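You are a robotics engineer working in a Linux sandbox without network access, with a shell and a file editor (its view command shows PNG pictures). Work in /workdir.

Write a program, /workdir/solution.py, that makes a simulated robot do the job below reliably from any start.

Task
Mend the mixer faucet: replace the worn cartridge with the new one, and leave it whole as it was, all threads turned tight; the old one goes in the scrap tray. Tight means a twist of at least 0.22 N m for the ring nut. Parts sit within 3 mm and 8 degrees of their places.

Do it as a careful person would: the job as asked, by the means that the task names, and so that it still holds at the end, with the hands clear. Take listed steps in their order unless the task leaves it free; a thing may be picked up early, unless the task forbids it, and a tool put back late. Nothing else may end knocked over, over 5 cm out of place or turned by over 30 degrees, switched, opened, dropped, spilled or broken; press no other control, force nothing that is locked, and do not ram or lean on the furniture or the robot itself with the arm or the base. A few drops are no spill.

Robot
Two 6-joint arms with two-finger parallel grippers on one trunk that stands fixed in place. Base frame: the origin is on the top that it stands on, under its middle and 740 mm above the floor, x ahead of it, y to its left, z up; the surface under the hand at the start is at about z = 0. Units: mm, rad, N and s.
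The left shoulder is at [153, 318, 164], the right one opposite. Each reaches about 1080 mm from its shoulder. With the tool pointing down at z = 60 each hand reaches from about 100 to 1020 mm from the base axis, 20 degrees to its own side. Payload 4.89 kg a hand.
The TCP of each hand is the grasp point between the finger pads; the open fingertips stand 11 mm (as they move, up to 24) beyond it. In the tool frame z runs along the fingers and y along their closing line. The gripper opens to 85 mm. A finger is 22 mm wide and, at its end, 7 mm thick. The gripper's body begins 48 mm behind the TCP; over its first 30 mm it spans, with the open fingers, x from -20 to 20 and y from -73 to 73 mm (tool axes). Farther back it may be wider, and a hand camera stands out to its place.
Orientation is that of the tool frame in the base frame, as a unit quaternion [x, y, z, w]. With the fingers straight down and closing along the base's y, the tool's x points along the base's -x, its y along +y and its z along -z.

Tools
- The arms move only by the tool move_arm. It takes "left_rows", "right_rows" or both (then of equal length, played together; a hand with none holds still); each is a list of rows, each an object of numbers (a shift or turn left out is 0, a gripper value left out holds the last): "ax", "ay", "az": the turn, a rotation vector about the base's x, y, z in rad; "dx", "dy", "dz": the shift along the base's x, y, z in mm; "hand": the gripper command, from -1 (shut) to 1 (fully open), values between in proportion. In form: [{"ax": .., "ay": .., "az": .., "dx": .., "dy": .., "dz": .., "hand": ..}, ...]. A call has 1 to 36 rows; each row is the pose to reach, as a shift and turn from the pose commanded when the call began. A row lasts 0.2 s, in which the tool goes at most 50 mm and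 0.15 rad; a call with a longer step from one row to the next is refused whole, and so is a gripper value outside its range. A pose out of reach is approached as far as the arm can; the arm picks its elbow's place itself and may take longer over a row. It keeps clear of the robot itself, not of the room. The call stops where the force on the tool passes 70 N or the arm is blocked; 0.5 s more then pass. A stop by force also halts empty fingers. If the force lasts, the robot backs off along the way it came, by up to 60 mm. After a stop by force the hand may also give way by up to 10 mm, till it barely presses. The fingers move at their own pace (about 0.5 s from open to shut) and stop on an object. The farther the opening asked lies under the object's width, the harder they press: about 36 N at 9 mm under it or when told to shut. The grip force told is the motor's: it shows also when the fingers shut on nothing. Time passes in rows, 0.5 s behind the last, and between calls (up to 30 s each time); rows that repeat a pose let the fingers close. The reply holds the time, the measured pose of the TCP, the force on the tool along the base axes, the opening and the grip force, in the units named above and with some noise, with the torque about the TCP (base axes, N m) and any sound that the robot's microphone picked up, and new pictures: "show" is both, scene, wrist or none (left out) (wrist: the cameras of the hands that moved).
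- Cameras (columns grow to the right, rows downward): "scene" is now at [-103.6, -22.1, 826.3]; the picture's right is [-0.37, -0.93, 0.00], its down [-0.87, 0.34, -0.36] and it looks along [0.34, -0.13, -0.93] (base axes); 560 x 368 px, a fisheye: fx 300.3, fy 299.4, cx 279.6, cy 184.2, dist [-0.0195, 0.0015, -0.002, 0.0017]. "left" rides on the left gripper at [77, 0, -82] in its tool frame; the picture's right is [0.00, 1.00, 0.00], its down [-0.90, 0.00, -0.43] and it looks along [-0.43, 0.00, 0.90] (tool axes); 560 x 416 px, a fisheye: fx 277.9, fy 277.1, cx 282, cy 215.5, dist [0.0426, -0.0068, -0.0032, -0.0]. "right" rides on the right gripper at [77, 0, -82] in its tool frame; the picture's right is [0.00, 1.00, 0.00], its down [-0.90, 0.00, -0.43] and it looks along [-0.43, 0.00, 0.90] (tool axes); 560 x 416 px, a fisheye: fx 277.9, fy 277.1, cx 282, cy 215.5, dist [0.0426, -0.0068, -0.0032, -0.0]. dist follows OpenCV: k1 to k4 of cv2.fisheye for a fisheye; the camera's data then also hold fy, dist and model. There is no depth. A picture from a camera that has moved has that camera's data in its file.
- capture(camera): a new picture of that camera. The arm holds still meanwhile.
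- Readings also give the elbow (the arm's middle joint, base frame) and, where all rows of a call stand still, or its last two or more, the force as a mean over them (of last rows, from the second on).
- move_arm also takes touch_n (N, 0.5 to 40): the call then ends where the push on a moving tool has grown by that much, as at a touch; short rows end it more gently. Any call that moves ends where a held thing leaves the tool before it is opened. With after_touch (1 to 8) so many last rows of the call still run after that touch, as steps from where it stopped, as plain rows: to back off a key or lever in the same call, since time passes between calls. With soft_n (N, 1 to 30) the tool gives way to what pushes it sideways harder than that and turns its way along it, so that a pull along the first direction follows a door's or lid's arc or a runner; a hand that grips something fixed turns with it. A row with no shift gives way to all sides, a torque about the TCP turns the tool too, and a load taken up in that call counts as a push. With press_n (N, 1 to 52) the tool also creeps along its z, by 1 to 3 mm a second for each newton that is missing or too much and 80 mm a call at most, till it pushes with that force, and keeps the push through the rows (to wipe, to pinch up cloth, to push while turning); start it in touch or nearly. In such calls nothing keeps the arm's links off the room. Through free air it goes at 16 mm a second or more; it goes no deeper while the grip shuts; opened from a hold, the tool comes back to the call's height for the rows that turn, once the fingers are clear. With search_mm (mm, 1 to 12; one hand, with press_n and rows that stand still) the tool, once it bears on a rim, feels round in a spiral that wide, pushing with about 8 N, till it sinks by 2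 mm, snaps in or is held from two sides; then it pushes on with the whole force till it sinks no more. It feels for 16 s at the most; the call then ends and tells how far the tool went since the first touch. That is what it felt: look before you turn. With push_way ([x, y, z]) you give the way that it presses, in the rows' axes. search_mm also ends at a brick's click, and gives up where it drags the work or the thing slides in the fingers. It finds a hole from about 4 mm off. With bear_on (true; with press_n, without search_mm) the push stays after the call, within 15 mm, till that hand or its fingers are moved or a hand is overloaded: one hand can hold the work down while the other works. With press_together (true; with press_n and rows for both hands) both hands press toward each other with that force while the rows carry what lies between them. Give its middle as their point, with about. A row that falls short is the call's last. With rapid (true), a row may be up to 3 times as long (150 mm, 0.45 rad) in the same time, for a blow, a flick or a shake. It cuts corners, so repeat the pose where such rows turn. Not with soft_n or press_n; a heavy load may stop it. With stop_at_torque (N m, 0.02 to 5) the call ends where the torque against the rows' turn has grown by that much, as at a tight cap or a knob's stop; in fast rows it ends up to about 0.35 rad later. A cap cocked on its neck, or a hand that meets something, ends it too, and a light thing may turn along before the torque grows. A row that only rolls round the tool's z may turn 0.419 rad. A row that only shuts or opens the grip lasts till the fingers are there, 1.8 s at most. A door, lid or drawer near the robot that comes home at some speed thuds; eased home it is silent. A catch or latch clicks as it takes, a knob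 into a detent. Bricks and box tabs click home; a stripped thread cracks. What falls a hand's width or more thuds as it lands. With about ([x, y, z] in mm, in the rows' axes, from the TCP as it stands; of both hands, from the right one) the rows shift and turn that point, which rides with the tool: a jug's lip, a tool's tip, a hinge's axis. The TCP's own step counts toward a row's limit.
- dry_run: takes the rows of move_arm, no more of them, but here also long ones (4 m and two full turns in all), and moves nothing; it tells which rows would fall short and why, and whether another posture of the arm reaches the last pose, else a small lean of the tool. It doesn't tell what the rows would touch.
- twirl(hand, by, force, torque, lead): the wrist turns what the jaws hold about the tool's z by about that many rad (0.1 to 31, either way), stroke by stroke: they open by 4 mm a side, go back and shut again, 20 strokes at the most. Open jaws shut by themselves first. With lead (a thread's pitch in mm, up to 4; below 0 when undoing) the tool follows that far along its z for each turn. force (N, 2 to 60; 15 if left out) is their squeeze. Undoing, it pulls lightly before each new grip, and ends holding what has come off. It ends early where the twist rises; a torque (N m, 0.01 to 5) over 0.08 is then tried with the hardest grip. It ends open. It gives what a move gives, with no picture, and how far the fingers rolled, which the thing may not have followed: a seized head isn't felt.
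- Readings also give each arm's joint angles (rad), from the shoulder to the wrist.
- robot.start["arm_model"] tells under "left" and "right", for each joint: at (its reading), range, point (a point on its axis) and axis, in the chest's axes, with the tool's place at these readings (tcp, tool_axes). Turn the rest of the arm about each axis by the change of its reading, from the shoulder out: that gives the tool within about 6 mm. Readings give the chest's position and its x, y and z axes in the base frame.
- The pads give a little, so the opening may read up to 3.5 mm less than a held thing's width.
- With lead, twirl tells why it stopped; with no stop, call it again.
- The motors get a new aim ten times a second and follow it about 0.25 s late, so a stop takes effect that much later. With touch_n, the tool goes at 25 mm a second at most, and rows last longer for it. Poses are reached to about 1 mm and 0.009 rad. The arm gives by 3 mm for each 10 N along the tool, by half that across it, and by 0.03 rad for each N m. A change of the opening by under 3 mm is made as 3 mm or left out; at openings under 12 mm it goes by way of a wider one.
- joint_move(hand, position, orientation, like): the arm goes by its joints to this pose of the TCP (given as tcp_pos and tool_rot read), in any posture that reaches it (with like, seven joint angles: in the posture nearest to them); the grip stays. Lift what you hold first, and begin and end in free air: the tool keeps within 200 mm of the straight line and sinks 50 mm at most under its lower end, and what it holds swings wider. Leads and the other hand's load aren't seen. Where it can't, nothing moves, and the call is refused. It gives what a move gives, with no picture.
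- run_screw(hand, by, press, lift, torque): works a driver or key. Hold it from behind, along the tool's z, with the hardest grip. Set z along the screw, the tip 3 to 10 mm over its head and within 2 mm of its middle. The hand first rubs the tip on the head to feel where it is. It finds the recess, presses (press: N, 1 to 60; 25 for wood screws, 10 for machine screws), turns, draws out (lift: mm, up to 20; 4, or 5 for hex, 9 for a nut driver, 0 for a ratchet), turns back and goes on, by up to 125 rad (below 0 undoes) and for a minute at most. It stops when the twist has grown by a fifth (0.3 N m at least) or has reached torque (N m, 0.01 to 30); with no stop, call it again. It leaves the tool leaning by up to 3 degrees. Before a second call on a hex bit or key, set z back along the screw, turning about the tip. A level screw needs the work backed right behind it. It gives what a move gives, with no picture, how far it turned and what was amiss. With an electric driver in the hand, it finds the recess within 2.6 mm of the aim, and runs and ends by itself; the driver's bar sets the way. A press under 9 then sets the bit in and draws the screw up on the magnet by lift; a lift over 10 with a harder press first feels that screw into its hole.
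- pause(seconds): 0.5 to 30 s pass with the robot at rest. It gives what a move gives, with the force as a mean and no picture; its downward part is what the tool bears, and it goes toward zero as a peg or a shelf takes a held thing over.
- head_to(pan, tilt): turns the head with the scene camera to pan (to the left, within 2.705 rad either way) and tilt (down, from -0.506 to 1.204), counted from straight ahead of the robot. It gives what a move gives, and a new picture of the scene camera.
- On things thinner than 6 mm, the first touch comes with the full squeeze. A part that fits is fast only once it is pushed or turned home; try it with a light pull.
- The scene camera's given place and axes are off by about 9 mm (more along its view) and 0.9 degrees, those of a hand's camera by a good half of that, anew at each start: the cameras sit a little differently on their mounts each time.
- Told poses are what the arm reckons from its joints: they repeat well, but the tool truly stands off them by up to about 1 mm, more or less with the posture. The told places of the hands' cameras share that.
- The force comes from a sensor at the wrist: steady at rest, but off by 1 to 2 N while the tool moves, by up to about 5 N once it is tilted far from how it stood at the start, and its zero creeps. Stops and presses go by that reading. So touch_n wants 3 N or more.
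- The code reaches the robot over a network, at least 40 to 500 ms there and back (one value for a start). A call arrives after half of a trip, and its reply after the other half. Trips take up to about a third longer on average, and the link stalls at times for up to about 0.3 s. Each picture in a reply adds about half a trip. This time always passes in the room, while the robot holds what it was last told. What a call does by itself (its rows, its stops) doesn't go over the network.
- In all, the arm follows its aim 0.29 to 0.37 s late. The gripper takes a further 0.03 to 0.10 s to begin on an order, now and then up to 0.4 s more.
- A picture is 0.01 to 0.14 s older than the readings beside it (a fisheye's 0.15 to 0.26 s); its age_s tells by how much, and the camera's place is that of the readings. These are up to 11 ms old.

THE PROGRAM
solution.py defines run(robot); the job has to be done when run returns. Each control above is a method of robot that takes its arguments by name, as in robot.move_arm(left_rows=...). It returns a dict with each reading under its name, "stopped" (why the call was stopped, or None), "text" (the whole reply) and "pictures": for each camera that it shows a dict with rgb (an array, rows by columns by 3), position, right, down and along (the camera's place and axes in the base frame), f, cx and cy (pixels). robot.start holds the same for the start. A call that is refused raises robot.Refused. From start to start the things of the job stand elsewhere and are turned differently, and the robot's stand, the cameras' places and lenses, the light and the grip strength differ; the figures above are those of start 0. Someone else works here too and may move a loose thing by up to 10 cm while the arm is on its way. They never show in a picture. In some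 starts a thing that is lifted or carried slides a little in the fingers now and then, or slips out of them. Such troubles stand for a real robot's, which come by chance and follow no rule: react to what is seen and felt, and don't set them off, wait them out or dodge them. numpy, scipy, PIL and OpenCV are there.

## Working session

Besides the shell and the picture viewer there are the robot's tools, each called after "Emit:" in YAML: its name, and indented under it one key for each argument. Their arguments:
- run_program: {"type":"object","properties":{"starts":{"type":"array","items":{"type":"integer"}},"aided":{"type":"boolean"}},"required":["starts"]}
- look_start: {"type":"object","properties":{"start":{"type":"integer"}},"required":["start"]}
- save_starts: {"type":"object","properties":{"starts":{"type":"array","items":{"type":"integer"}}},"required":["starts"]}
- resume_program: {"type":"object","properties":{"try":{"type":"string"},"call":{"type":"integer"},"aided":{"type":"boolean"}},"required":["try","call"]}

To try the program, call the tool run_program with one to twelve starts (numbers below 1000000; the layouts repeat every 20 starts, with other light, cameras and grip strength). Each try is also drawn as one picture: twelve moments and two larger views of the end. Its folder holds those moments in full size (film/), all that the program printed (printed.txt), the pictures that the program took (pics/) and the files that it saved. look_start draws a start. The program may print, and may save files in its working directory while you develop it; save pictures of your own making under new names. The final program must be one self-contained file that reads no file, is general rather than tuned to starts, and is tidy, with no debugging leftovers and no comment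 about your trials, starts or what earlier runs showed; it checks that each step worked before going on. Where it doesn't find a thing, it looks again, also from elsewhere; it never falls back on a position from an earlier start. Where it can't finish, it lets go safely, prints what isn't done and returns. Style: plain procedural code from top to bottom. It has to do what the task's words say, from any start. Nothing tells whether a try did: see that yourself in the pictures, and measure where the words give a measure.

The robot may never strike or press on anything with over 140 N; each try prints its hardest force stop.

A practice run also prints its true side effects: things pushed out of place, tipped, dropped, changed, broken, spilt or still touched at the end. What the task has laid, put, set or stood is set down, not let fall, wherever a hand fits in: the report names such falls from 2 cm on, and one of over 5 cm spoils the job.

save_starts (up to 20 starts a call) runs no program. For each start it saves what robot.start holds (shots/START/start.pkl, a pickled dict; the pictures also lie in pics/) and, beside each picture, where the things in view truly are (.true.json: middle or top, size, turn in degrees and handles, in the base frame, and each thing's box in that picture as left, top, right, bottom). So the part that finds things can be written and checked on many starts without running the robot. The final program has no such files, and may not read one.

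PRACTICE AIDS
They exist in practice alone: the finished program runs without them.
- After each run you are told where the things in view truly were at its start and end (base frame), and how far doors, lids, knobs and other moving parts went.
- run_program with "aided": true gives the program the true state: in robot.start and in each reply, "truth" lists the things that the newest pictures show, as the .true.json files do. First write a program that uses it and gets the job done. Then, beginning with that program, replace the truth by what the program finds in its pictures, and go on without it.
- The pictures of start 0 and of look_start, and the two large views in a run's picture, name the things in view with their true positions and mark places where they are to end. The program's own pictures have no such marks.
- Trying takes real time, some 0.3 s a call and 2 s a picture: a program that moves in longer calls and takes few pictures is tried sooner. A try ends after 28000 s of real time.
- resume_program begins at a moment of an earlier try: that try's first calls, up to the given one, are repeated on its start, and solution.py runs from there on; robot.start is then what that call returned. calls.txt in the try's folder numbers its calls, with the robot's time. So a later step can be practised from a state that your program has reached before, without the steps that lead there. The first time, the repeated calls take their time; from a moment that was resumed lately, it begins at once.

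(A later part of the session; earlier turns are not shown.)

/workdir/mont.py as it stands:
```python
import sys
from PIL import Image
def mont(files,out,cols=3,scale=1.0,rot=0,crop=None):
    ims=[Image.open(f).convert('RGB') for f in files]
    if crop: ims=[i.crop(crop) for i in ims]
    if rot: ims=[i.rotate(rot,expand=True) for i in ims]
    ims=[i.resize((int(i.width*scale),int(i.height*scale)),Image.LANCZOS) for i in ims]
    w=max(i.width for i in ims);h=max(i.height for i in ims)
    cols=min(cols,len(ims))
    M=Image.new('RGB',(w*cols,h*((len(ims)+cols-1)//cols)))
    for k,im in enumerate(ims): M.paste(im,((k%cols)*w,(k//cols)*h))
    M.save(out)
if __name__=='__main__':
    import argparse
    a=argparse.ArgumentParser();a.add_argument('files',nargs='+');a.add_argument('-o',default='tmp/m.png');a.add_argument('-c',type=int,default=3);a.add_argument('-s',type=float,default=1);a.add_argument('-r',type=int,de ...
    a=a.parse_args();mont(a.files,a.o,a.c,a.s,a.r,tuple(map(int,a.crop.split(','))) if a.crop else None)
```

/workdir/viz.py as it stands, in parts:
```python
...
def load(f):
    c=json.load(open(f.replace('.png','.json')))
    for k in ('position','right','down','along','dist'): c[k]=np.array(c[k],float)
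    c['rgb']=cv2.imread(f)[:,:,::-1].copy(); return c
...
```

View /workdir/runs/013_start13/film.png

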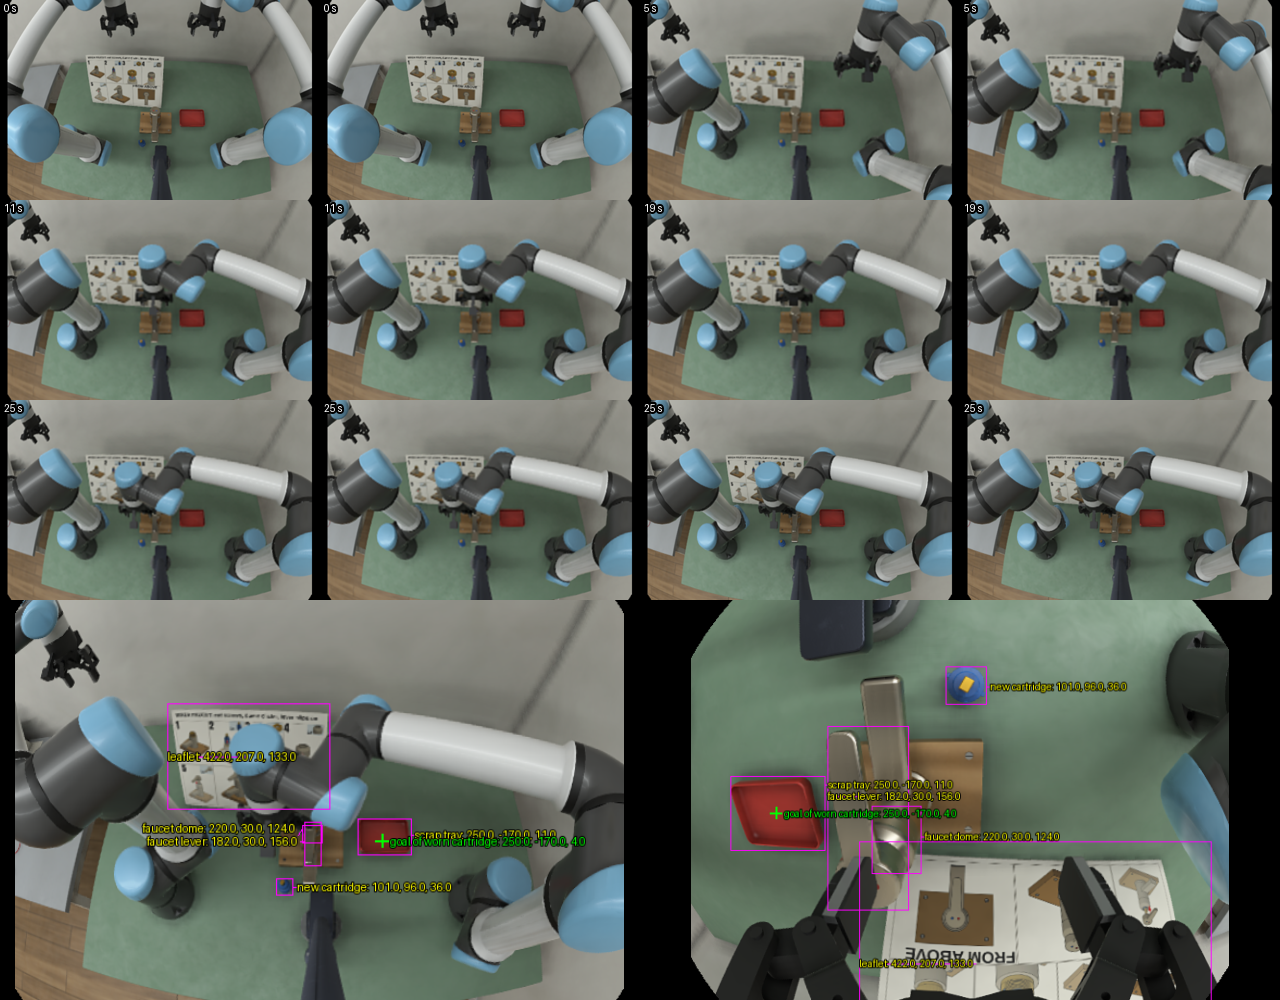

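```bash
cd /workdir && for f in e4 e5 e6 e7 e8 e9 e10 e11; do echo "#### $f"; cat $f.py; done | cut -c1-220
```

```text
#### e4
def run(robot):
    init(robot)
    h='right'
    X,Y=370,130
    go(h,[X,Y,139],ori(90),step=20)
    go(h,[X,Y,139],ori(0),step=20)
    go(h,grip=-1,hold=0,tag='grip'); truth(snap(h),['nut'])
    for dz in (2,4,7):
        r=go(h,[X,Y,139+dz],step=2,hold=2,tag='lift')
    if r['right_contact_force'][2]<-8:
        go(h,[X,Y,139]); return
    go(h,[X,Y,215]); truth(snap(h),['nut'])
    go(h,[250,-200,215]); 
    go(h,[250,-200,40]); 
    go(h,[250,-200,5],touch_n=4,step=4,tag='down'); truth(snap(h),['nut'])
    go(h,grip=gcmd(75),hold=0); 
    go(h,[250,-200,100]); snap(h)
    go(h,[250,-200,220]); 
    go(h,[X,Y,200]); snap(h)
    cam_at('right', [370,130,125], 150, 60, -20); snap('right')
    go(h,[X,Y,200],ori(0),grip=gcmd(45))
    go(h,[X,Y,153],step=20); snap(h)
    go(h,grip=-1,hold=0,tag='grip'); truth(snap(h),['worn'])
    for dz in (2,4,6,9,12,16,20,30,40):
        go(h,[X,Y,153+dz],step=2,hold=2,tag='lift')
    go(h,[X,Y,230]); truth(snap(h),['worn'])
    go(h,[400,-70,230]);
    go(h,[400,-70,85]);
    go(h,[400,-70,55],touch_n=4,step=4,tag='down'); truth(snap(h),['worn'])
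    go(h,grip=gcmd(60),hold=0); 
    go(h,[400,-70,220]); truth(snap(h),['worn'])
    go(h,[X,Y,170],grip=1); snap(h)
    go(h,[X,Y,170],ori(90)); snap(h)
    go(h,[X,Y+60,170],ori(90)); snap(h)
    go(h,[X,Y,200],ori(0))
#### e5
def run(robot):
    init(robot)
    h='right'
    X,Y=370,130
    cx,cy,cyaw=194,24,-19
    go(h,[cx,cy,200],ori(cyaw+12),grip=gcmd(40))
    go(h,[cx+2,cy+2,79],step=30); snap(h)
    go(h,grip=-1,hold=0,tag='grip'); truth(snap(h),['new'])
    go(h,grip=gcmd(35),hold=0)
    go(h,R=ori(cyaw+12+90))
    go(h,grip=-1,hold=0,tag='grip'); truth(snap(h),['new'])
    go(h,[cx,cy,200])
    go(h,[330,-20,420],ori(0))
    go('left',[330,330,250],ori(-90,-60))
    go('left',[330,120,300],ori(-90,-100)); snap('left')
    go('left',[330,330,250],ori(-90,-60))
    go('left',[150,300,200],ori(-110,-60)); snap('left')
    go('left',[400,450,400],ori(0))
    go(h,[X,Y,230],ori(0)); truth(snap(h),['new'])
    go(h,[X,Y,208],step=10)
    go(h,[X,Y,190],step=2,touch_n=4);  truth(snap(h),['new'])
    for z in (195,190,185,180,175,172,169,166,163,160):
        r=go(h,[X,Y,z],step=2,hold=2)
        if r['right_contact_force'][2]>35: break
    truth(snap(h),['new'])
#### e6
def run(robot):
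    init(robot)
    h='right'
    go('left',[400,330,400],ori(-90,0))
    go('left',[330,300,330],ori(-90,-50))
    go(h,[330,20,330],ori(90,-80))
    go(h,[330,90,300],ori(90,-110))
    snap('left')
    go('left',[330,240,330],ori(-90,-40));snap('left')
    go('left',[400,400,400],ori(-90,0))
    go(h,[330,-100,330],ori(90,0))
    go(h,[250,-150,200],ori(150,-45)); snap(h)
    go(h,[330,-100,330],ori(180,0))
    go(h,[250,0,330],ori(180,-20)); snap(h)
    r=robot.dry_run(right_rows=[dict(dx=-160,dy=-15,dz=-250)]); print(r)
#### e7
def run(robot):
    init(robot)
    go('left',[400,500,400])
    go('right',[300,-100,300],ori(0))
    pts=[(98,8),(84,-15),(87,-36),(64,-89),(54,127),(101,96),(100,45),(154,-267),(75,40)]
    seen=set()
    for h in ('right','left'):
        p0=S[h][0]
        if h=='left':
            go('right',[400,-450,400]); go('left',[300,100,300]); p0=S[h][0]
        for (x,y) in pts:
            out=''
            for yaw in range(-180,181,30) if h=='left' else range(-120,241,30):
                a=math.radians(yaw)
                d=np.array([x,y,79])-p0
                rows=[dict(az=a/2),dict(az=a),dict(az=a,dx=float(d[0]),dy=float(d[1]),dz=float(d[2]+120)),dict(az=a,dx=float(d[0]),dy=float(d[1]),dz=float(d[2]))]
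                r=robot.dry_run(**{h+'_rows':rows})
                ok='every row is in reach' in r['text']
                out+=' %d'%yaw if ok else ' .'
                if not ok and len(seen)<3: seen.add(r['text'])
            print(h,x,y,out)
    for s in seen: print(s)
#### e8
def put(h,x,y,z,name,op):
    go(h,[x,y,S[h][0][2]]); go(h,[x,y,z+10]); tr(h,name)
    go(h,[x,y,z-6],touch_n=4,step=3,tag='down')
    go(h,grip=gcmd(op),hold=0); go(h,[x,y,220]); tr(h,name)
def run(robot):
    init(robot)
    h='right'
    go('left',[400,500,400])
    X,Y=370,130
    go(h,[X,Y,230],ori(0),grip=gcmd(64))
    go(h,[X,Y,165],step=20)
    go(h,grip=-1,hold=0,tag='grip'); tr(h,'lever')
    go(h,[X,Y,220],step=10)
    put(h,480,-220,24,'lever',64)
    go(h,[X,Y,220],grip=gcmd(72))
    go(h,[X,Y,128],step=20)
    go(h,grip=-1,hold=0,tag='grip'); tr(h,'dome')
    for dz in (2,4,6,9,12,16):
        go(h,[X,Y,128+dz],step=2,hold=2,tag='lift')
    go(h,[X,Y,220],step=20)
    put(h,280,-100,23,'dome',72)
    go(h,[X,Y,220],ori(-100),grip=gcmd(64))
    go(h,[X,Y,135.5],step=20)
    for k in range(4):
        go(h,grip=-1,hold=0,tag='grip')
        if k==0:
            for j in range(4): roll(h,0.05)
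            roll(h,5.0,1.3)
        else: roll(h,5.2,1.3)
        go(h,S[h][0]+[0,0,2],tag='pull',hold=2); tr(h,'nut')
        if k==3: break
        go(h,S[h][0]-[0,0,2])
        go(h,grip=gcmd(60),hold=0)
        roll(h,-5.2)
#### e9
def run(robot):
    init(robot)
    h='right'
    X,Y=370,130
    go(h,[X,Y,200],step=20); 
    go(h,[X+1.5,Y,160],step=20); tr(h,'nut')
    go(h,[X+1.5,Y,132],touch_n=4,step=3,tag='down'); tr(h,'nut')
    go(h,press_n=5,hold=3,tag='press'); tr(h,'nut')
    go(h,[X,Y,S[h][0][2]],press_n=5,hold=3,tag='press'); tr(h,'nut')
    for k in range(3):
        roll(h,-5.2,-1.25,stop_at_torque=0.15); tr(h,'nut')
        go(h,grip=gcmd(60),hold=0)
        roll(h,5.2)
        go(h,grip=-1,hold=0,tag='grip')
    r=roll(h,-5.2,-1.25,step=0.15,stop_at_torque=0.1); tr(h,'nut')
    for j in range(14):
        r=roll(h,-0.02)
        if r['right_torque'][2]>0.55: break
    tr(h,'nut')
    go(h,grip=gcmd(64),hold=0)
    go(h,[X,Y,220]); tr(h,'nut')
#### e10
def run(robot):
    init(robot)
    h='right'
    X,Y=370,130
    go(h,[280,-100,220],ori(0),grip=gcmd(75))
    go(h,[280,-100,24],step=30)
    go(h,grip=-1,hold=0,tag='grip'); tr(h,'dome')
    go(h,[280,-100,220]); go(h,[X+1.5,Y,220]); go(h,[X+1.5,Y,160],step=20); tr(h,'dome')
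    for z in (152,146,140,136,133,130,127,124,121,118,115):
        r=go(h,[X+1.5,Y,z],step=2,hold=1)
        if r['right_contact_force'][2]>30: break
    tr(h,'dome')
    go(h,[X,Y,r['right_tcp_pos'][2]]); go(h,[X,Y,r['right_tcp_pos'][2]+1.5],hold=2)
    go(h,grip=gcmd(75),hold=0); go(h,[X,Y,220]); tr(h,'dome')
    go(h,[480,-220,220],grip=gcmd(64)); go(h,[480,-220,23],step=30)
    go(h,grip=-1,hold=0,tag='grip'); tr(h,'lever')
    go(h,[480,-220,220]); go(h,[X+1.5,Y,220]); go(h,[X+1.5,Y,192],step=20); tr(h,'lever')
    for z in (187,184,181,178,174,170,166,163,160):
        r=go(h,[X+1.5,Y,z],step=2,hold=1)
        if r['right_contact_force'][2]>15: break
    tr(h,'lever')
#### e11
def run(robot):
    init(robot)
    h='right'
    X,Y=370,130
    for off,kw in (((1.5,0),dict(press_n=10,soft_n=2)),((1.5,0),dict(press_n=12,search_mm=4)),((0,0),dict(press_n=10)),((-2,2),dict(press_n=12,search_mm=4))):
        print('----',off,kw)
        go(h,[X+off[0],Y+off[1],190],ori(0),step=10); tr(h,'lever')
        try:
            r=go(h,hold=15,tag='press',**kw); print(extra(r)); tr(h,'lever')
        except robot.Refused as e: print('refused',e)
        p=S[h][0]
        go(h,[p[0],p[1],195],step=5)
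```

```bash
cd /workdir && for r in 008 009 010 011 012; do echo "#### $r"; cut -c1-260 runs/${r}_start4/printed.txt | tail -22; done
```

```text
#### 008
right 84 -15  . . -60 -30 . 30 . . 120 150 180 210 .
right 87 -36  . -90 -60 . 0 30 60 90 120 150 180 210 .
right 64 -89  . -90 -60 -30 0 30 60 90 120 150 180 210 .
right 54 127  . . . . . . . . . . . . .
right 101 96  . -90 -60 -30 0 30 60 90 120 150 180 210 .
right 100 45  . -90 -60 -30 0 30 60 90 120 150 180 210 .
right 154 -267  . . . . . . . . . . . . .
right 75 40  . -90 . -30 0 . 60 90 . 150 180 210 .
 t=34.7 right [399.5, -450.3, 400.0] yaw 0.0 F [0.7, -0.6, -0.5] T [0.08, 0.13, -0.01] op 85.1 gf 0.0  
 t=37.9 left [299.7, 100.5, 299.8] yaw 0.0 F [0.3, -0.2, 0.3] T [0.02, 0.04, 0.0] op 85.1 gf 0.1  
left 98 8  -180 -150 -120 -90 -60 -30 0 30 60 90 . . .
left 84 -15  -180 -150 . . -60 -30 . 30 . . . . .
left 87 -36  -180 -150 -120 -90 -60 . 0 30 60 90 . . .
left 64 -89  -180 -150 -120 -90 -60 -30 0 30 60 90 . . .
left 54 127  -180 -150 -120 -90 -60 -30 0 30 60 90 . . .
left 101 96  -180 -150 -120 -90 -60 -30 0 30 60 90 . . .
left 100 45  -180 -150 -120 -90 -60 -30 0 30 60 90 . . .
left 154 -267  . . . . . . . . . . . . .
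left 75 40  -180 -150 -120 -90 . -30 0 . 60 90 . . .
right hand would fall short: row 3, 4 (row 3: joint 6 at its end (1 is at the shoulder); short by 83.0 mm and 0.0 rad; no clear posture reaches the last pose from here; it does with the tool turned by [0.122, 0.227, 0.0] rad about the base axes)
right hand would fall short: row 2, 3 (row 2: joint 6 at its end (1 is at the shoulder); short by 1.0 mm and 0.541 rad; another posture of the arm reaches the last pose)
right hand would fall short: row 3, 4 (row 3: joint 6 at its end (1 is at the shoulder); short by 82.0 mm and 0.0 rad; another posture of the arm reaches the last pose)
#### 009
     TRUE ring nut [370.0, 130.0, 122.0] -152.0 0 rel [ -0.7   0.  -14.9]
 t=70.3 right [370.6, 129.9, 136.9] yaw -161.7 F [2.8, 0.9, -1.6] T [0.09, -0.18, 0.02] op 47.6 gf 41.0  
 t=71.6 right [369.8, 129.9, 136.8] yaw -162.2 F [0.2, 0.0, 0.2] T [0.0, 0.05, -0.01] op 60.5 gf 0.1  
roll t=75.2 right [369.8, 129.9, 136.5] yaw -99.9 F [-0.8, -0.8, -1.1] T [0.11, -0.09, 0.0] op 60.5 gf 0.0  
grip t=77.1 right [369.9, 129.9, 136.8] yaw -99.9 F [0.8, 0.0, -1.1] T [0.2, 0.32, -0.04] op 47.6 gf 40.8  
roll t=80.6 right [370.2, 129.8, 138.1] yaw -162.2 F [-0.2, -0.4, 0.0] T [0.09, -0.02, -0.07] op 47.6 gf 40.7  
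pull t=82.1 right [370.2, 129.8, 138.1] yaw -162.2 F [0.1, 0.2, -6.2] T [0.08, -0.04, -0.02] op 47.6 gf 40.5  
     TRUE ring nut [370.0, 130.0, 124.0] 146.0 0 rel [ -0.2   0.2 -14.1]
 t=83.7 right [370.2, 129.8, 138.1] yaw -162.2 F [-0.8, -1.1, -0.8] T [0.08, -0.02, -0.03] op 47.6 gf 40.3  
 t=85.0 right [370.2, 129.8, 138.1] yaw -162.2 F [-0.4, -0.6, -0.4] T [0.1, -0.03, -0.03] op 60.5 gf 0.0  
roll t=88.5 right [370.0, 130.1, 137.7] yaw -100.2 F [-0.3, -0.2, -0.2] T [0.02, 0.0, -0.02] op 60.7 gf 0.1  
grip t=90.6 right [370.1, 130.1, 138.0] yaw -100.2 F [-0.2, -0.9, -0.5] T [0.1, 0.02, 0.0] op 47.6 gf 40.3  
roll t=94.2 right [370.1, 129.8, 139.3] yaw -162.3 F [-0.6, -0.5, -0.3] T [0.04, -0.01, -0.06] op 47.6 gf 40.8  
pull t=95.7 right [370.1, 129.8, 139.3] yaw -162.2 F [-0.1, -0.2, -6.5] T [0.11, -0.03, -0.02] op 47.6 gf 40.9  
     TRUE ring nut [370.0, 130.0, 125.0] 83.0 0 rel [ -0.1   0.2 -14.3]
 t=97.3 right [370.1, 129.8, 139.3] yaw -162.2 F [-0.9, -0.8, -1.1] T [0.05, -0.03, -0.02] op 47.6 gf 41.2  
 t=98.6 right [370.1, 129.8, 139.2] yaw -162.2 F [-0.5, -0.3, -0.5] T [0.05, -0.02, -0.03] op 60.7 gf 0.0  
roll t=102.2 right [370.1, 129.8, 138.8] yaw -100.2 F [-1.0, -0.3, -0.5] T [0.04, -0.13, -0.02] op 60.7 gf 0.0  
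grip t=104.1 right [369.9, 130.0, 139.1] yaw -100.2 F [-0.8, -0.4, -0.3] T [0.05, -0.09, -0.02] op 47.6 gf 39.9  
roll t=107.6 right [369.6, 130.1, 140.2] yaw -162.1 F [-0.9, -0.5, -0.1] T [0.07, -0.09, -0.01] op 47.6 gf 40.6  
pull t=109.1 right [370.1, 130.2, 142.2] yaw -162.1 F [-0.2, -0.2, -1.3] T [0.01, 0.01, -0.02] op 47.6 gf 40.1  
     TRUE ring nut [370.0, 130.0, 128.0] 22.0 0 rel [ -0.1  -0.2 -14.2]
#### 010
 t=135.5 right [370.4, 130.0, 138.4] yaw -100.0 F [0.1, -0.7, -0.6] T [0.1, 0.03, -0.01] op 60.7 gf 0.1  
roll t=139.0 right [370.5, 130.1, 137.9] yaw -161.9 F [-1.1, -0.3, -0.3] T [0.05, -0.12, 0.0] op 60.7 gf 0.0  
grip t=140.9 right [370.6, 130.0, 138.5] yaw -162.1 F [0.2, 0.1, -0.4] T [-0.05, 0.03, -0.01] op 47.6 gf 40.2  
roll t=144.4 right [370.1, 130.5, 137.4] yaw -100.0 F [-3.2, -2.0, 0.8] T [0.09, 0.07, 0.03] op 47.6 gf 41.1  
     TRUE ring nut [370.0, 130.0, 122.0] -152.0 0 rel [ -0.1  -0.5 -15.4]
 t=146.2 right [370.5, 130.5, 137.4] yaw -100.1 F [0.4, 0.0, 0.1] T [0.02, 0.07, -0.01] op 60.7 gf 0.1  
roll t=149.6 right [370.5, 130.5, 137.0] yaw -162.2 F [-0.1, -0.2, -0.5] T [0.0, 0.0, -0.01] op 60.7 gf 0.1  
grip t=151.6 right [370.7, 130.0, 137.4] yaw -162.2 F [-0.1, -0.1, -0.1] T [-0.11, 0.07, 0.02] op 47.6 gf 40.3  
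roll t=160.9 right [369.4, 129.9, 136.2] yaw -21.2 F [-1.3, -0.7, -0.1] T [0.15, -0.04, -0.15] op 47.6 gf 40.8 STOP ['stopped in row 27 (right hand): the torque grew by the amount asked; the commanded pose is now the measured one']
     TRUE ring nut [370.0, 130.0, 121.0] -11.0 0 rel [  0.6   0.1 -15.2]
roll t=162.4 right [369.4, 129.9, 136.2] yaw -21.5 F [-0.7, -0.2, -0.3] T [0.26, -0.18, 0.15] op 47.6 gf 40.5  
roll t=163.4 right [369.4, 129.9, 136.1] yaw -22.8 F [0.3, 0.6, -0.3] T [-0.17, 0.03, 0.18] op 47.6 gf 40.2  
roll t=164.5 right [369.4, 129.9, 136.1] yaw -23.5 F [-0.2, 0.2, -0.1] T [-0.14, -0.05, 0.22] op 47.6 gf 40.0  
roll t=165.6 right [369.4, 129.9, 136.1] yaw -24.7 F [0.6, 0.8, -0.6] T [0.17, -0.16, 0.32] op 47.6 gf 40.7  
roll t=166.7 right [369.4, 130.0, 136.0] yaw -25.8 F [-0.2, -0.1, -0.1] T [0.24, -0.21, 0.39] op 47.6 gf 40.6  
roll t=167.8 right [369.4, 130.0, 136.0] yaw -26.8 F [0.3, 0.3, -0.6] T [0.11, -0.11, 0.44] op 47.6 gf 40.5  
roll t=168.9 right [369.4, 130.0, 136.0] yaw -27.9 F [-0.9, -2.2, -0.2] T [0.39, -0.17, 0.47] op 47.6 gf 40.3  
roll t=170.0 right [369.3, 130.1, 135.9] yaw -29.1 F [-0.1, -1.0, -0.8] T [0.28, -0.17, 0.58] op 47.6 gf 40.6  
     TRUE ring nut [370.0, 130.0, 121.0] -18.0 0 rel [  0.7  -0.1 -14.9]
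 t=171.6 right [369.3, 130.1, 135.8] yaw -29.8 F [-0.8, -1.2, -0.9] T [0.17, -0.09, -0.01] op 64.4 gf 0.0  
 t=173.1 right [369.6, 130.4, 220.0] yaw -29.8 F [-0.5, -0.3, 0.1] T [0.02, -0.04, -0.02] op 64.4 gf 0.0  
     TRUE ring nut [370.0, 130.0, 121.0] -18.0 0 rel [  0.4  -0.4 -99. ]
#### 011
 t=202.8 right [371.9, 129.6, 127.1] yaw -0.1 F [-3.9, -6.2, 18.0] T [0.0, 0.08, 0.0] op 53.6 gf 40.6  
 t=204.2 right [371.9, 129.6, 127.0] yaw -0.1 F [-5.6, -7.5, 26.3] T [-0.02, 0.12, 0.0] op 53.6 gf 40.8  
     TRUE faucet dome [370.0, 130.0, 124.0] -90.0 0 rel [-1.9  0.4 -3. ]
 t=205.9 right [371.9, 129.6, 127.1] yaw -0.1 F [4.6, 0.8, -1.7] T [0.11, -0.07, 0.02] op 53.6 gf 40.7  
 t=207.3 right [371.8, 129.6, 127.1] yaw -0.1 F [6.2, -1.6, -5.7] T [0.13, -0.04, 0.04] op 53.6 gf 40.5  
 t=209.1 right [371.9, 129.6, 127.0] yaw -0.1 F [-0.2, -0.8, -1.0] T [0.11, -0.01, 0.0] op 75.7 gf 0.1  
 t=210.8 right [369.7, 130.2, 219.9] yaw -0.1 F [0.5, -1.8, -0.7] T [0.26, 0.09, -0.04] op 75.7 gf 0.1  
     TRUE faucet dome [370.0, 130.0, 124.0] -90.0 0 rel [  0.3  -0.2 -95.9]
 t=214.0 right [480.3, -220.3, 219.9] yaw -0.1 F [-0.4, -0.3, -0.5] T [0.04, -0.03, -0.01] op 64.9 gf 0.1  
 t=216.5 right [480.4, -219.9, 23.0] yaw -0.1 F [0.5, -0.4, -1.2] T [0.06, 0.11, -0.01] op 64.4 gf 0.0  
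grip t=218.5 right [480.3, -219.9, 23.2] yaw -0.1 F [-0.5, -1.1, -0.9] T [0.17, -0.04, 0.0] op 45.5 gf 40.4  
     TRUE faucet lever [443.0, -220.0, 13.0] -90.0 0 rel [-37.3  -0.1 -10.2]
 t=220.9 right [480.0, -220.2, 220.5] yaw -0.1 F [0.1, -1.4, -2.8] T [0.21, 0.02, -0.02] op 45.5 gf 40.1  
 t=223.9 right [370.7, 130.6, 220.2] yaw -0.1 F [-0.1, -1.0, -2.0] T [0.16, -0.03, -0.01] op 45.5 gf 40.5  
 t=225.3 right [371.1, 130.3, 192.2] yaw -0.1 F [-0.4, -0.6, -1.4] T [0.09, -0.03, -0.02] op 45.5 gf 40.6  
     TRUE faucet lever [334.0, 130.0, 181.0] -90.0 0 rel [-37.1  -0.3 -11.2]
 t=227.4 right [371.6, 130.1, 187.3] yaw -0.1 F [-0.5, -1.0, -2.5] T [0.14, -0.07, -0.01] op 45.5 gf 40.2  
 t=228.8 right [371.4, 130.1, 184.9] yaw -0.1 F [-1.4, -0.7, 0.3] T [0.13, -0.01, 0.0] op 45.5 gf 40.3  
 t=230.3 right [370.8, 130.2, 184.1] yaw -0.1 F [-3.6, -1.3, 5.1] T [0.09, 0.13, -0.02] op 45.5 gf 40.8  
 t=231.8 right [370.5, 130.3, 183.6] yaw -0.1 F [-4.4, -0.7, 11.4] T [0.04, 0.28, -0.02] op 45.5 gf 40.4  
 t=233.3 right [370.2, 130.3, 183.4] yaw -0.1 F [-6.0, -2.4, 20.0] T [-0.02, 0.35, -0.02] op 45.5 gf 40.8  
     TRUE faucet lever [333.0, 130.0, 171.0] -90.0 1 rel [-37.2  -0.3 -12.4]
#### 012
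 t=234.4 right [369.7, 129.4, 190.0] yaw -0.1 F [-0.9, -0.5, -2.0] T [0.08, -0.13, -0.02] op 45.5 gf 40.6  
---- (1.5, 0) {'press_n': 12, 'search_mm': 4}
 t=235.8 right [370.3, 129.5, 184.9] yaw -0.1 F [-0.7, -1.0, -2.5] T [0.14, -0.09, -0.02] op 45.5 gf 40.6  
     TRUE faucet lever [333.0, 130.0, 172.0] -90.0 3 rel [-37.3   0.5 -12.9]
press t=249.0 right [369.9, 130.0, 169.3] yaw -0.9 F [-0.9, -1.4, 0.2] T [0.07, -0.06, -0.01] op 45.5 gf 40.5 STOP ['the right tool went since the first touch: [0.1, 0.2, -0.1]', 'stopped in row 16 (right hand): it sank and bears again, or is held from two sid
['the right tool went since the first touch: [0.1, 0.2, -0.1]', 'stopped in row 16 (right hand): it sank and bears again, or is held from two sides; the commanded pose is now the measured one']
     TRUE faucet lever [332.0, 131.0, 157.0] -91.0 2 rel [-37.9   1.  -12.3]
 t=251.6 right [370.0, 129.8, 195.5] yaw -0.9 F [-0.2, -0.4, -2.1] T [0.07, -0.02, -0.02] op 45.5 gf 40.8  
---- (0, 0) {'press_n': 10}
 t=252.9 right [369.6, 129.8, 189.7] yaw 0.1 F [-0.7, -0.3, -1.3] T [0.06, -0.13, 0.0] op 45.5 gf 40.4  
     TRUE faucet lever [332.0, 130.0, 177.0] -90.0 3 rel [-37.6   0.2 -12.7]
press t=257.4 right [369.9, 130.0, 169.5] yaw -0.1 F [-2.1, -1.9, 8.7] T [-0.1, 0.14, -0.08] op 45.5 gf 41.2  
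[]
     TRUE faucet lever [332.0, 130.0, 157.0] -90.0 2 rel [-37.9   0.  -12.5]
 t=260.0 right [369.7, 129.9, 190.5] yaw 0.1 F [-0.8, -0.7, -1.8] T [0.1, -0.1, -0.03] op 45.5 gf 41.0  
---- (-2, 2) {'press_n': 12, 'search_mm': 4}
 t=261.3 right [368.1, 132.3, 185.5] yaw 0.1 F [-0.6, -0.5, -1.5] T [0.07, -0.07, -0.01] op 45.5 gf 41.0  
     TRUE faucet lever [331.0, 132.0, 172.0] -90.0 3 rel [-37.1  -0.3 -13.5]
press t=265.8 right [369.8, 130.0, 170.6] yaw -0.2 F [0.8, -0.4, -6.3] T [0.14, 0.13, 0.04] op 45.5 gf 40.7 STOP ['the right tool went since the first touch: [1.5, -1.4, -14.1]', 'stopped in row 16 (right hand): it sank and bears again, or is held from two sid
['the right tool went since the first touch: [1.5, -1.4, -14.1]', 'stopped in row 16 (right hand): it sank and bears again, or is held from two sides; the commanded pose is now the measured one']
     TRUE faucet lever [332.0, 130.0, 157.0] -90.0 3 rel [-37.8   0.  -13.6]
 t=268.2 right [369.7, 130.3, 196.5] yaw -0.2 F [-1.1, 0.1, -1.6] T [-0.02, -0.14, -0.03] op 45.5 gf 40.4  
```

```bash
cd /workdir && df -h . | tail -1; nproc; free -g | head -2; python3 - <<'E'
import pickle,numpy as np
for s in range(20):
    r=pickle.load(open(f'shots/{s}/start.pkl','rb'))
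    print(s,r['left_tcp_pos'],r['left_tool_rot'],r['right_tcp_pos'],r['right_tool_rot'],r['right_joint angles'][0],r['right_joint angles'][6])
print(r.keys()); print(r['arm_model']['right']); print(r['text'][:1500])
E
```

```text
/dev/vda        252G  1.6G   80G   2% /
2
               total        used        free      shared  buff/cache   available
Mem:               3           0           3           0           0           3
0 [449.7, 594.4, 433.9] [0.0, 1.0, 0.0, 0.0] [385.0, 50.2, 337.8] [0.001, 1.0, 0.001, 0.0] 0.73 0.73
1 [594.1, 461.8, 358.0] [-0.001, 1.0, 0.0, -0.001] [380.5, -77.9, 444.0] [0.0, 1.0, 0.0, 0.0] 0.527 0.529
2 [490.8, 364.2, 390.6] [0.0, 1.0, 0.0, 0.0] [466.8, -87.1, 369.6] [0.0, 1.0, 0.0, 0.001] 0.428 0.428
3 [489.0, 274.7, 385.8] [0.0, 1.0, -0.001, 0.0] [468.0, -75.9, 410.2] [0.0, 1.0, 0.0, 0.0] 0.447 0.447
4 [451.4, 332.8, 402.2] [0.0, 1.0, 0.0, 0.0] [473.8, -27.7, 387.2] [0.0, 1.0, 0.0, 0.0] 0.522 0.522
5 [523.6, 201.7, 380.8] [0.0, 1.0, 0.0, 0.0] [487.0, -279.3, 361.5] [0.001, 1.0, 0.0, -0.001] 0.016 0.017
6 [508.8, 236.3, 390.0] [0.0, 1.0, 0.0, 0.0] [516.9, -217.8, 415.0] [0.0, 1.0, 0.0, 0.0] 0.145 0.145
7 [557.0, 370.7, 375.8] [0.0, 1.0, 0.0, -0.001] [464.9, -96.4, 398.3] [0.0, 1.0, 0.0, 0.0] 0.414 0.414
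8 [459.5, 321.1, 433.7] [0.001, 1.0, 0.0, -0.001] [473.6, -25.9, 393.5] [0.0, 1.0, -0.001, 0.0] 0.525 0.525
9 [501.7, 252.0, 440.1] [-0.001, 1.0, -0.001, 0.001] [448.7, -154.7, 433.5] [0.0, 1.0, 0.001, 0.001] 0.311 0.311
10 [501.7, 428.2, 408.0] [0.0, 1.0, 0.0, 0.0] [387.0, 35.4, 370.3] [0.0, 1.0, 0.0, 0.0] 0.707 0.707
11 [520.5, 210.5, 405.9] [0.0, 1.0, 0.0, 0.0] [591.7, -309.3, 379.1] [0.0, 1.0, 0.0, 0.0] -0.045 -0.045
12 [558.0, 425.7, 362.3] [0.0, 1.0, 0.0, 0.001] [378.8, -86.8, 425.0] [0.0, 1.0, 0.0, 0.001] 0.513 0.513
13 [442.3, 172.5, 430.3] [0.0, 1.0, 0.0, 0.0] [444.4, -166.7, 434.8] [0.0, 1.0, 0.0, 0.001] 0.288 0.286
14 [475.0, 597.0, 429.0] [0.0, 1.0, 0.0, 0.0] [388.0, 17.3, 349.1] [0.0, 1.0, 0.0, 0.0] 0.679 0.679
15 [505.4, 245.2, 422.7] [0.0, 1.0, 0.0, 0.0] [499.7, -255.6, 443.7] [0.001, 1.0, 0.0, 0.0] 0.068 0.07
16 [486.0, 280.5, 408.1] [0.0, 1.0, 0.0, 0.001] [461.1, -110.9, 409.3] [0.0, 1.0, 0.0, 0.0] 0.389 0.389
17 [490.4, 609.9, 375.4] [0.0, 1.0, -0.001, 0.0] [382.1, 70.2, 414.4] [0.0, 1.0, 0.0, 0.0] 0.759 0.759
18 [560.1, 32.2, 381.3] [0.0, 1.0, 0.0, 0.0] [589.6, -398.9, 389.4] [0.0, 1.0, -0.001, 0.0] -0.215 -0.215
19 [482.6, 286.1, 437.6] [0.0, 1.0, -0.001, 0.001] [446.5, -161.2, 425.1] [0.0, 1.0, 0.001, 0.001] 0.297 0.297
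dict_keys(['stopped', 'text', 'time', 'left_tcp_pos', 'left_tool_rot', 'left_contact_force', 'left_torque', 'left_opening', 'left_grasp_force', 'left_joint angles', 'left_elbow', 'right_tcp_pos', 'right_tool_rot', 'right_contact_force', 'right_torque', 'right_opening', 'right_grasp_force', 'right_joint angles', 'right_elbow', 'chest position', 'chest axes', 'head pan, tilt', 'pictures', 'arm_model'])
{'at': [0.29688, -0.09198, 0.0, 1.45787, 1.36799, 1.5694, 0.29723], 'range': [[-2.96706, 2.96706], [-1.65806, 1.95477], [0.0, 0.0], [0.03491, 2.86234], [-1.15192, 4.76475], [-2.96706, 2.96706], [-3.05433, 3.05433]], 'point': [[60.0, -420.0, 0.0], [19.6, -288.0, 0.0], [19.6, -288.0, 0.0], [20.7, -424.7, 423.2], [387.7, -312.4, 503.0], [350.5, -191.0, 503.0], [446.3, -161.6, 403.2]], 'axis': [[0.0, 0.0, 1.0], [-0.2925, 0.9563, 0.0], [0.0, 0.0, 0.0], [-0.2925, 0.9563, 0.0], [0.2925, -0.9563, 0.0], [-0.9563, -0.2925, -0.002], [0.0015, 0.0019, -1.0]], 'slides': [False, False, False, False, False, False, False], 'tcp': [446.5, -161.3, 261.1], 'tool_axes': [[-1.0, 0.0004, -0.0015], [0.0004, 1.0, 0.0019], [0.0015, 0.0019, -1.0]]}
time: 0.0
left_tcp_pos: [482.6, 286.1, 437.6]
left_tool_rot: [0.0, 1.0, -0.001, 0.001]
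left_contact_force: [0.0, 0.0, -0.3]
left_torque: [0.0, -0.01, 0.0]
left_opening: 85.1
left_grasp_force: 0.0
left_joint angles: [0.0, -0.138, 0.0, 1.464, 1.328, 1.569, 0.0]
left_elbow: [2.1, 412.9, 585.2]
right_tcp_pos: [446.5, -161.2, 425.1]
right_tool_rot: [0.0, 1.0, 0.001, 0.001]
right_contact_force: [0.0, 0.0, -0.2]
right_torque: [0.01, 0.01, 0.0]
right_opening: 85.1
right_grasp_force: 0.1
right_joint angles: [0.297, -0.093, 0.0, 1.457, 1.368, 1.569, 0.297]
right_elbow: [21.0, -424.9, 587.0]
chest position: [-0.1, -0.0, 163.9]
chest axes: [[1.0, 0.0, 0.0], [0.0, 1.0, 0.0], [0.0, 0.0, 1.0]]
head pan, tilt: [0.208, 0.871]
```

```bash
cd /workdir && python3 mont.py shots/{0,3,7,12,17,18}/pics/000_left.png -o tmp/a.png -c 3 -s 0.8
```

```text
(no output)
```

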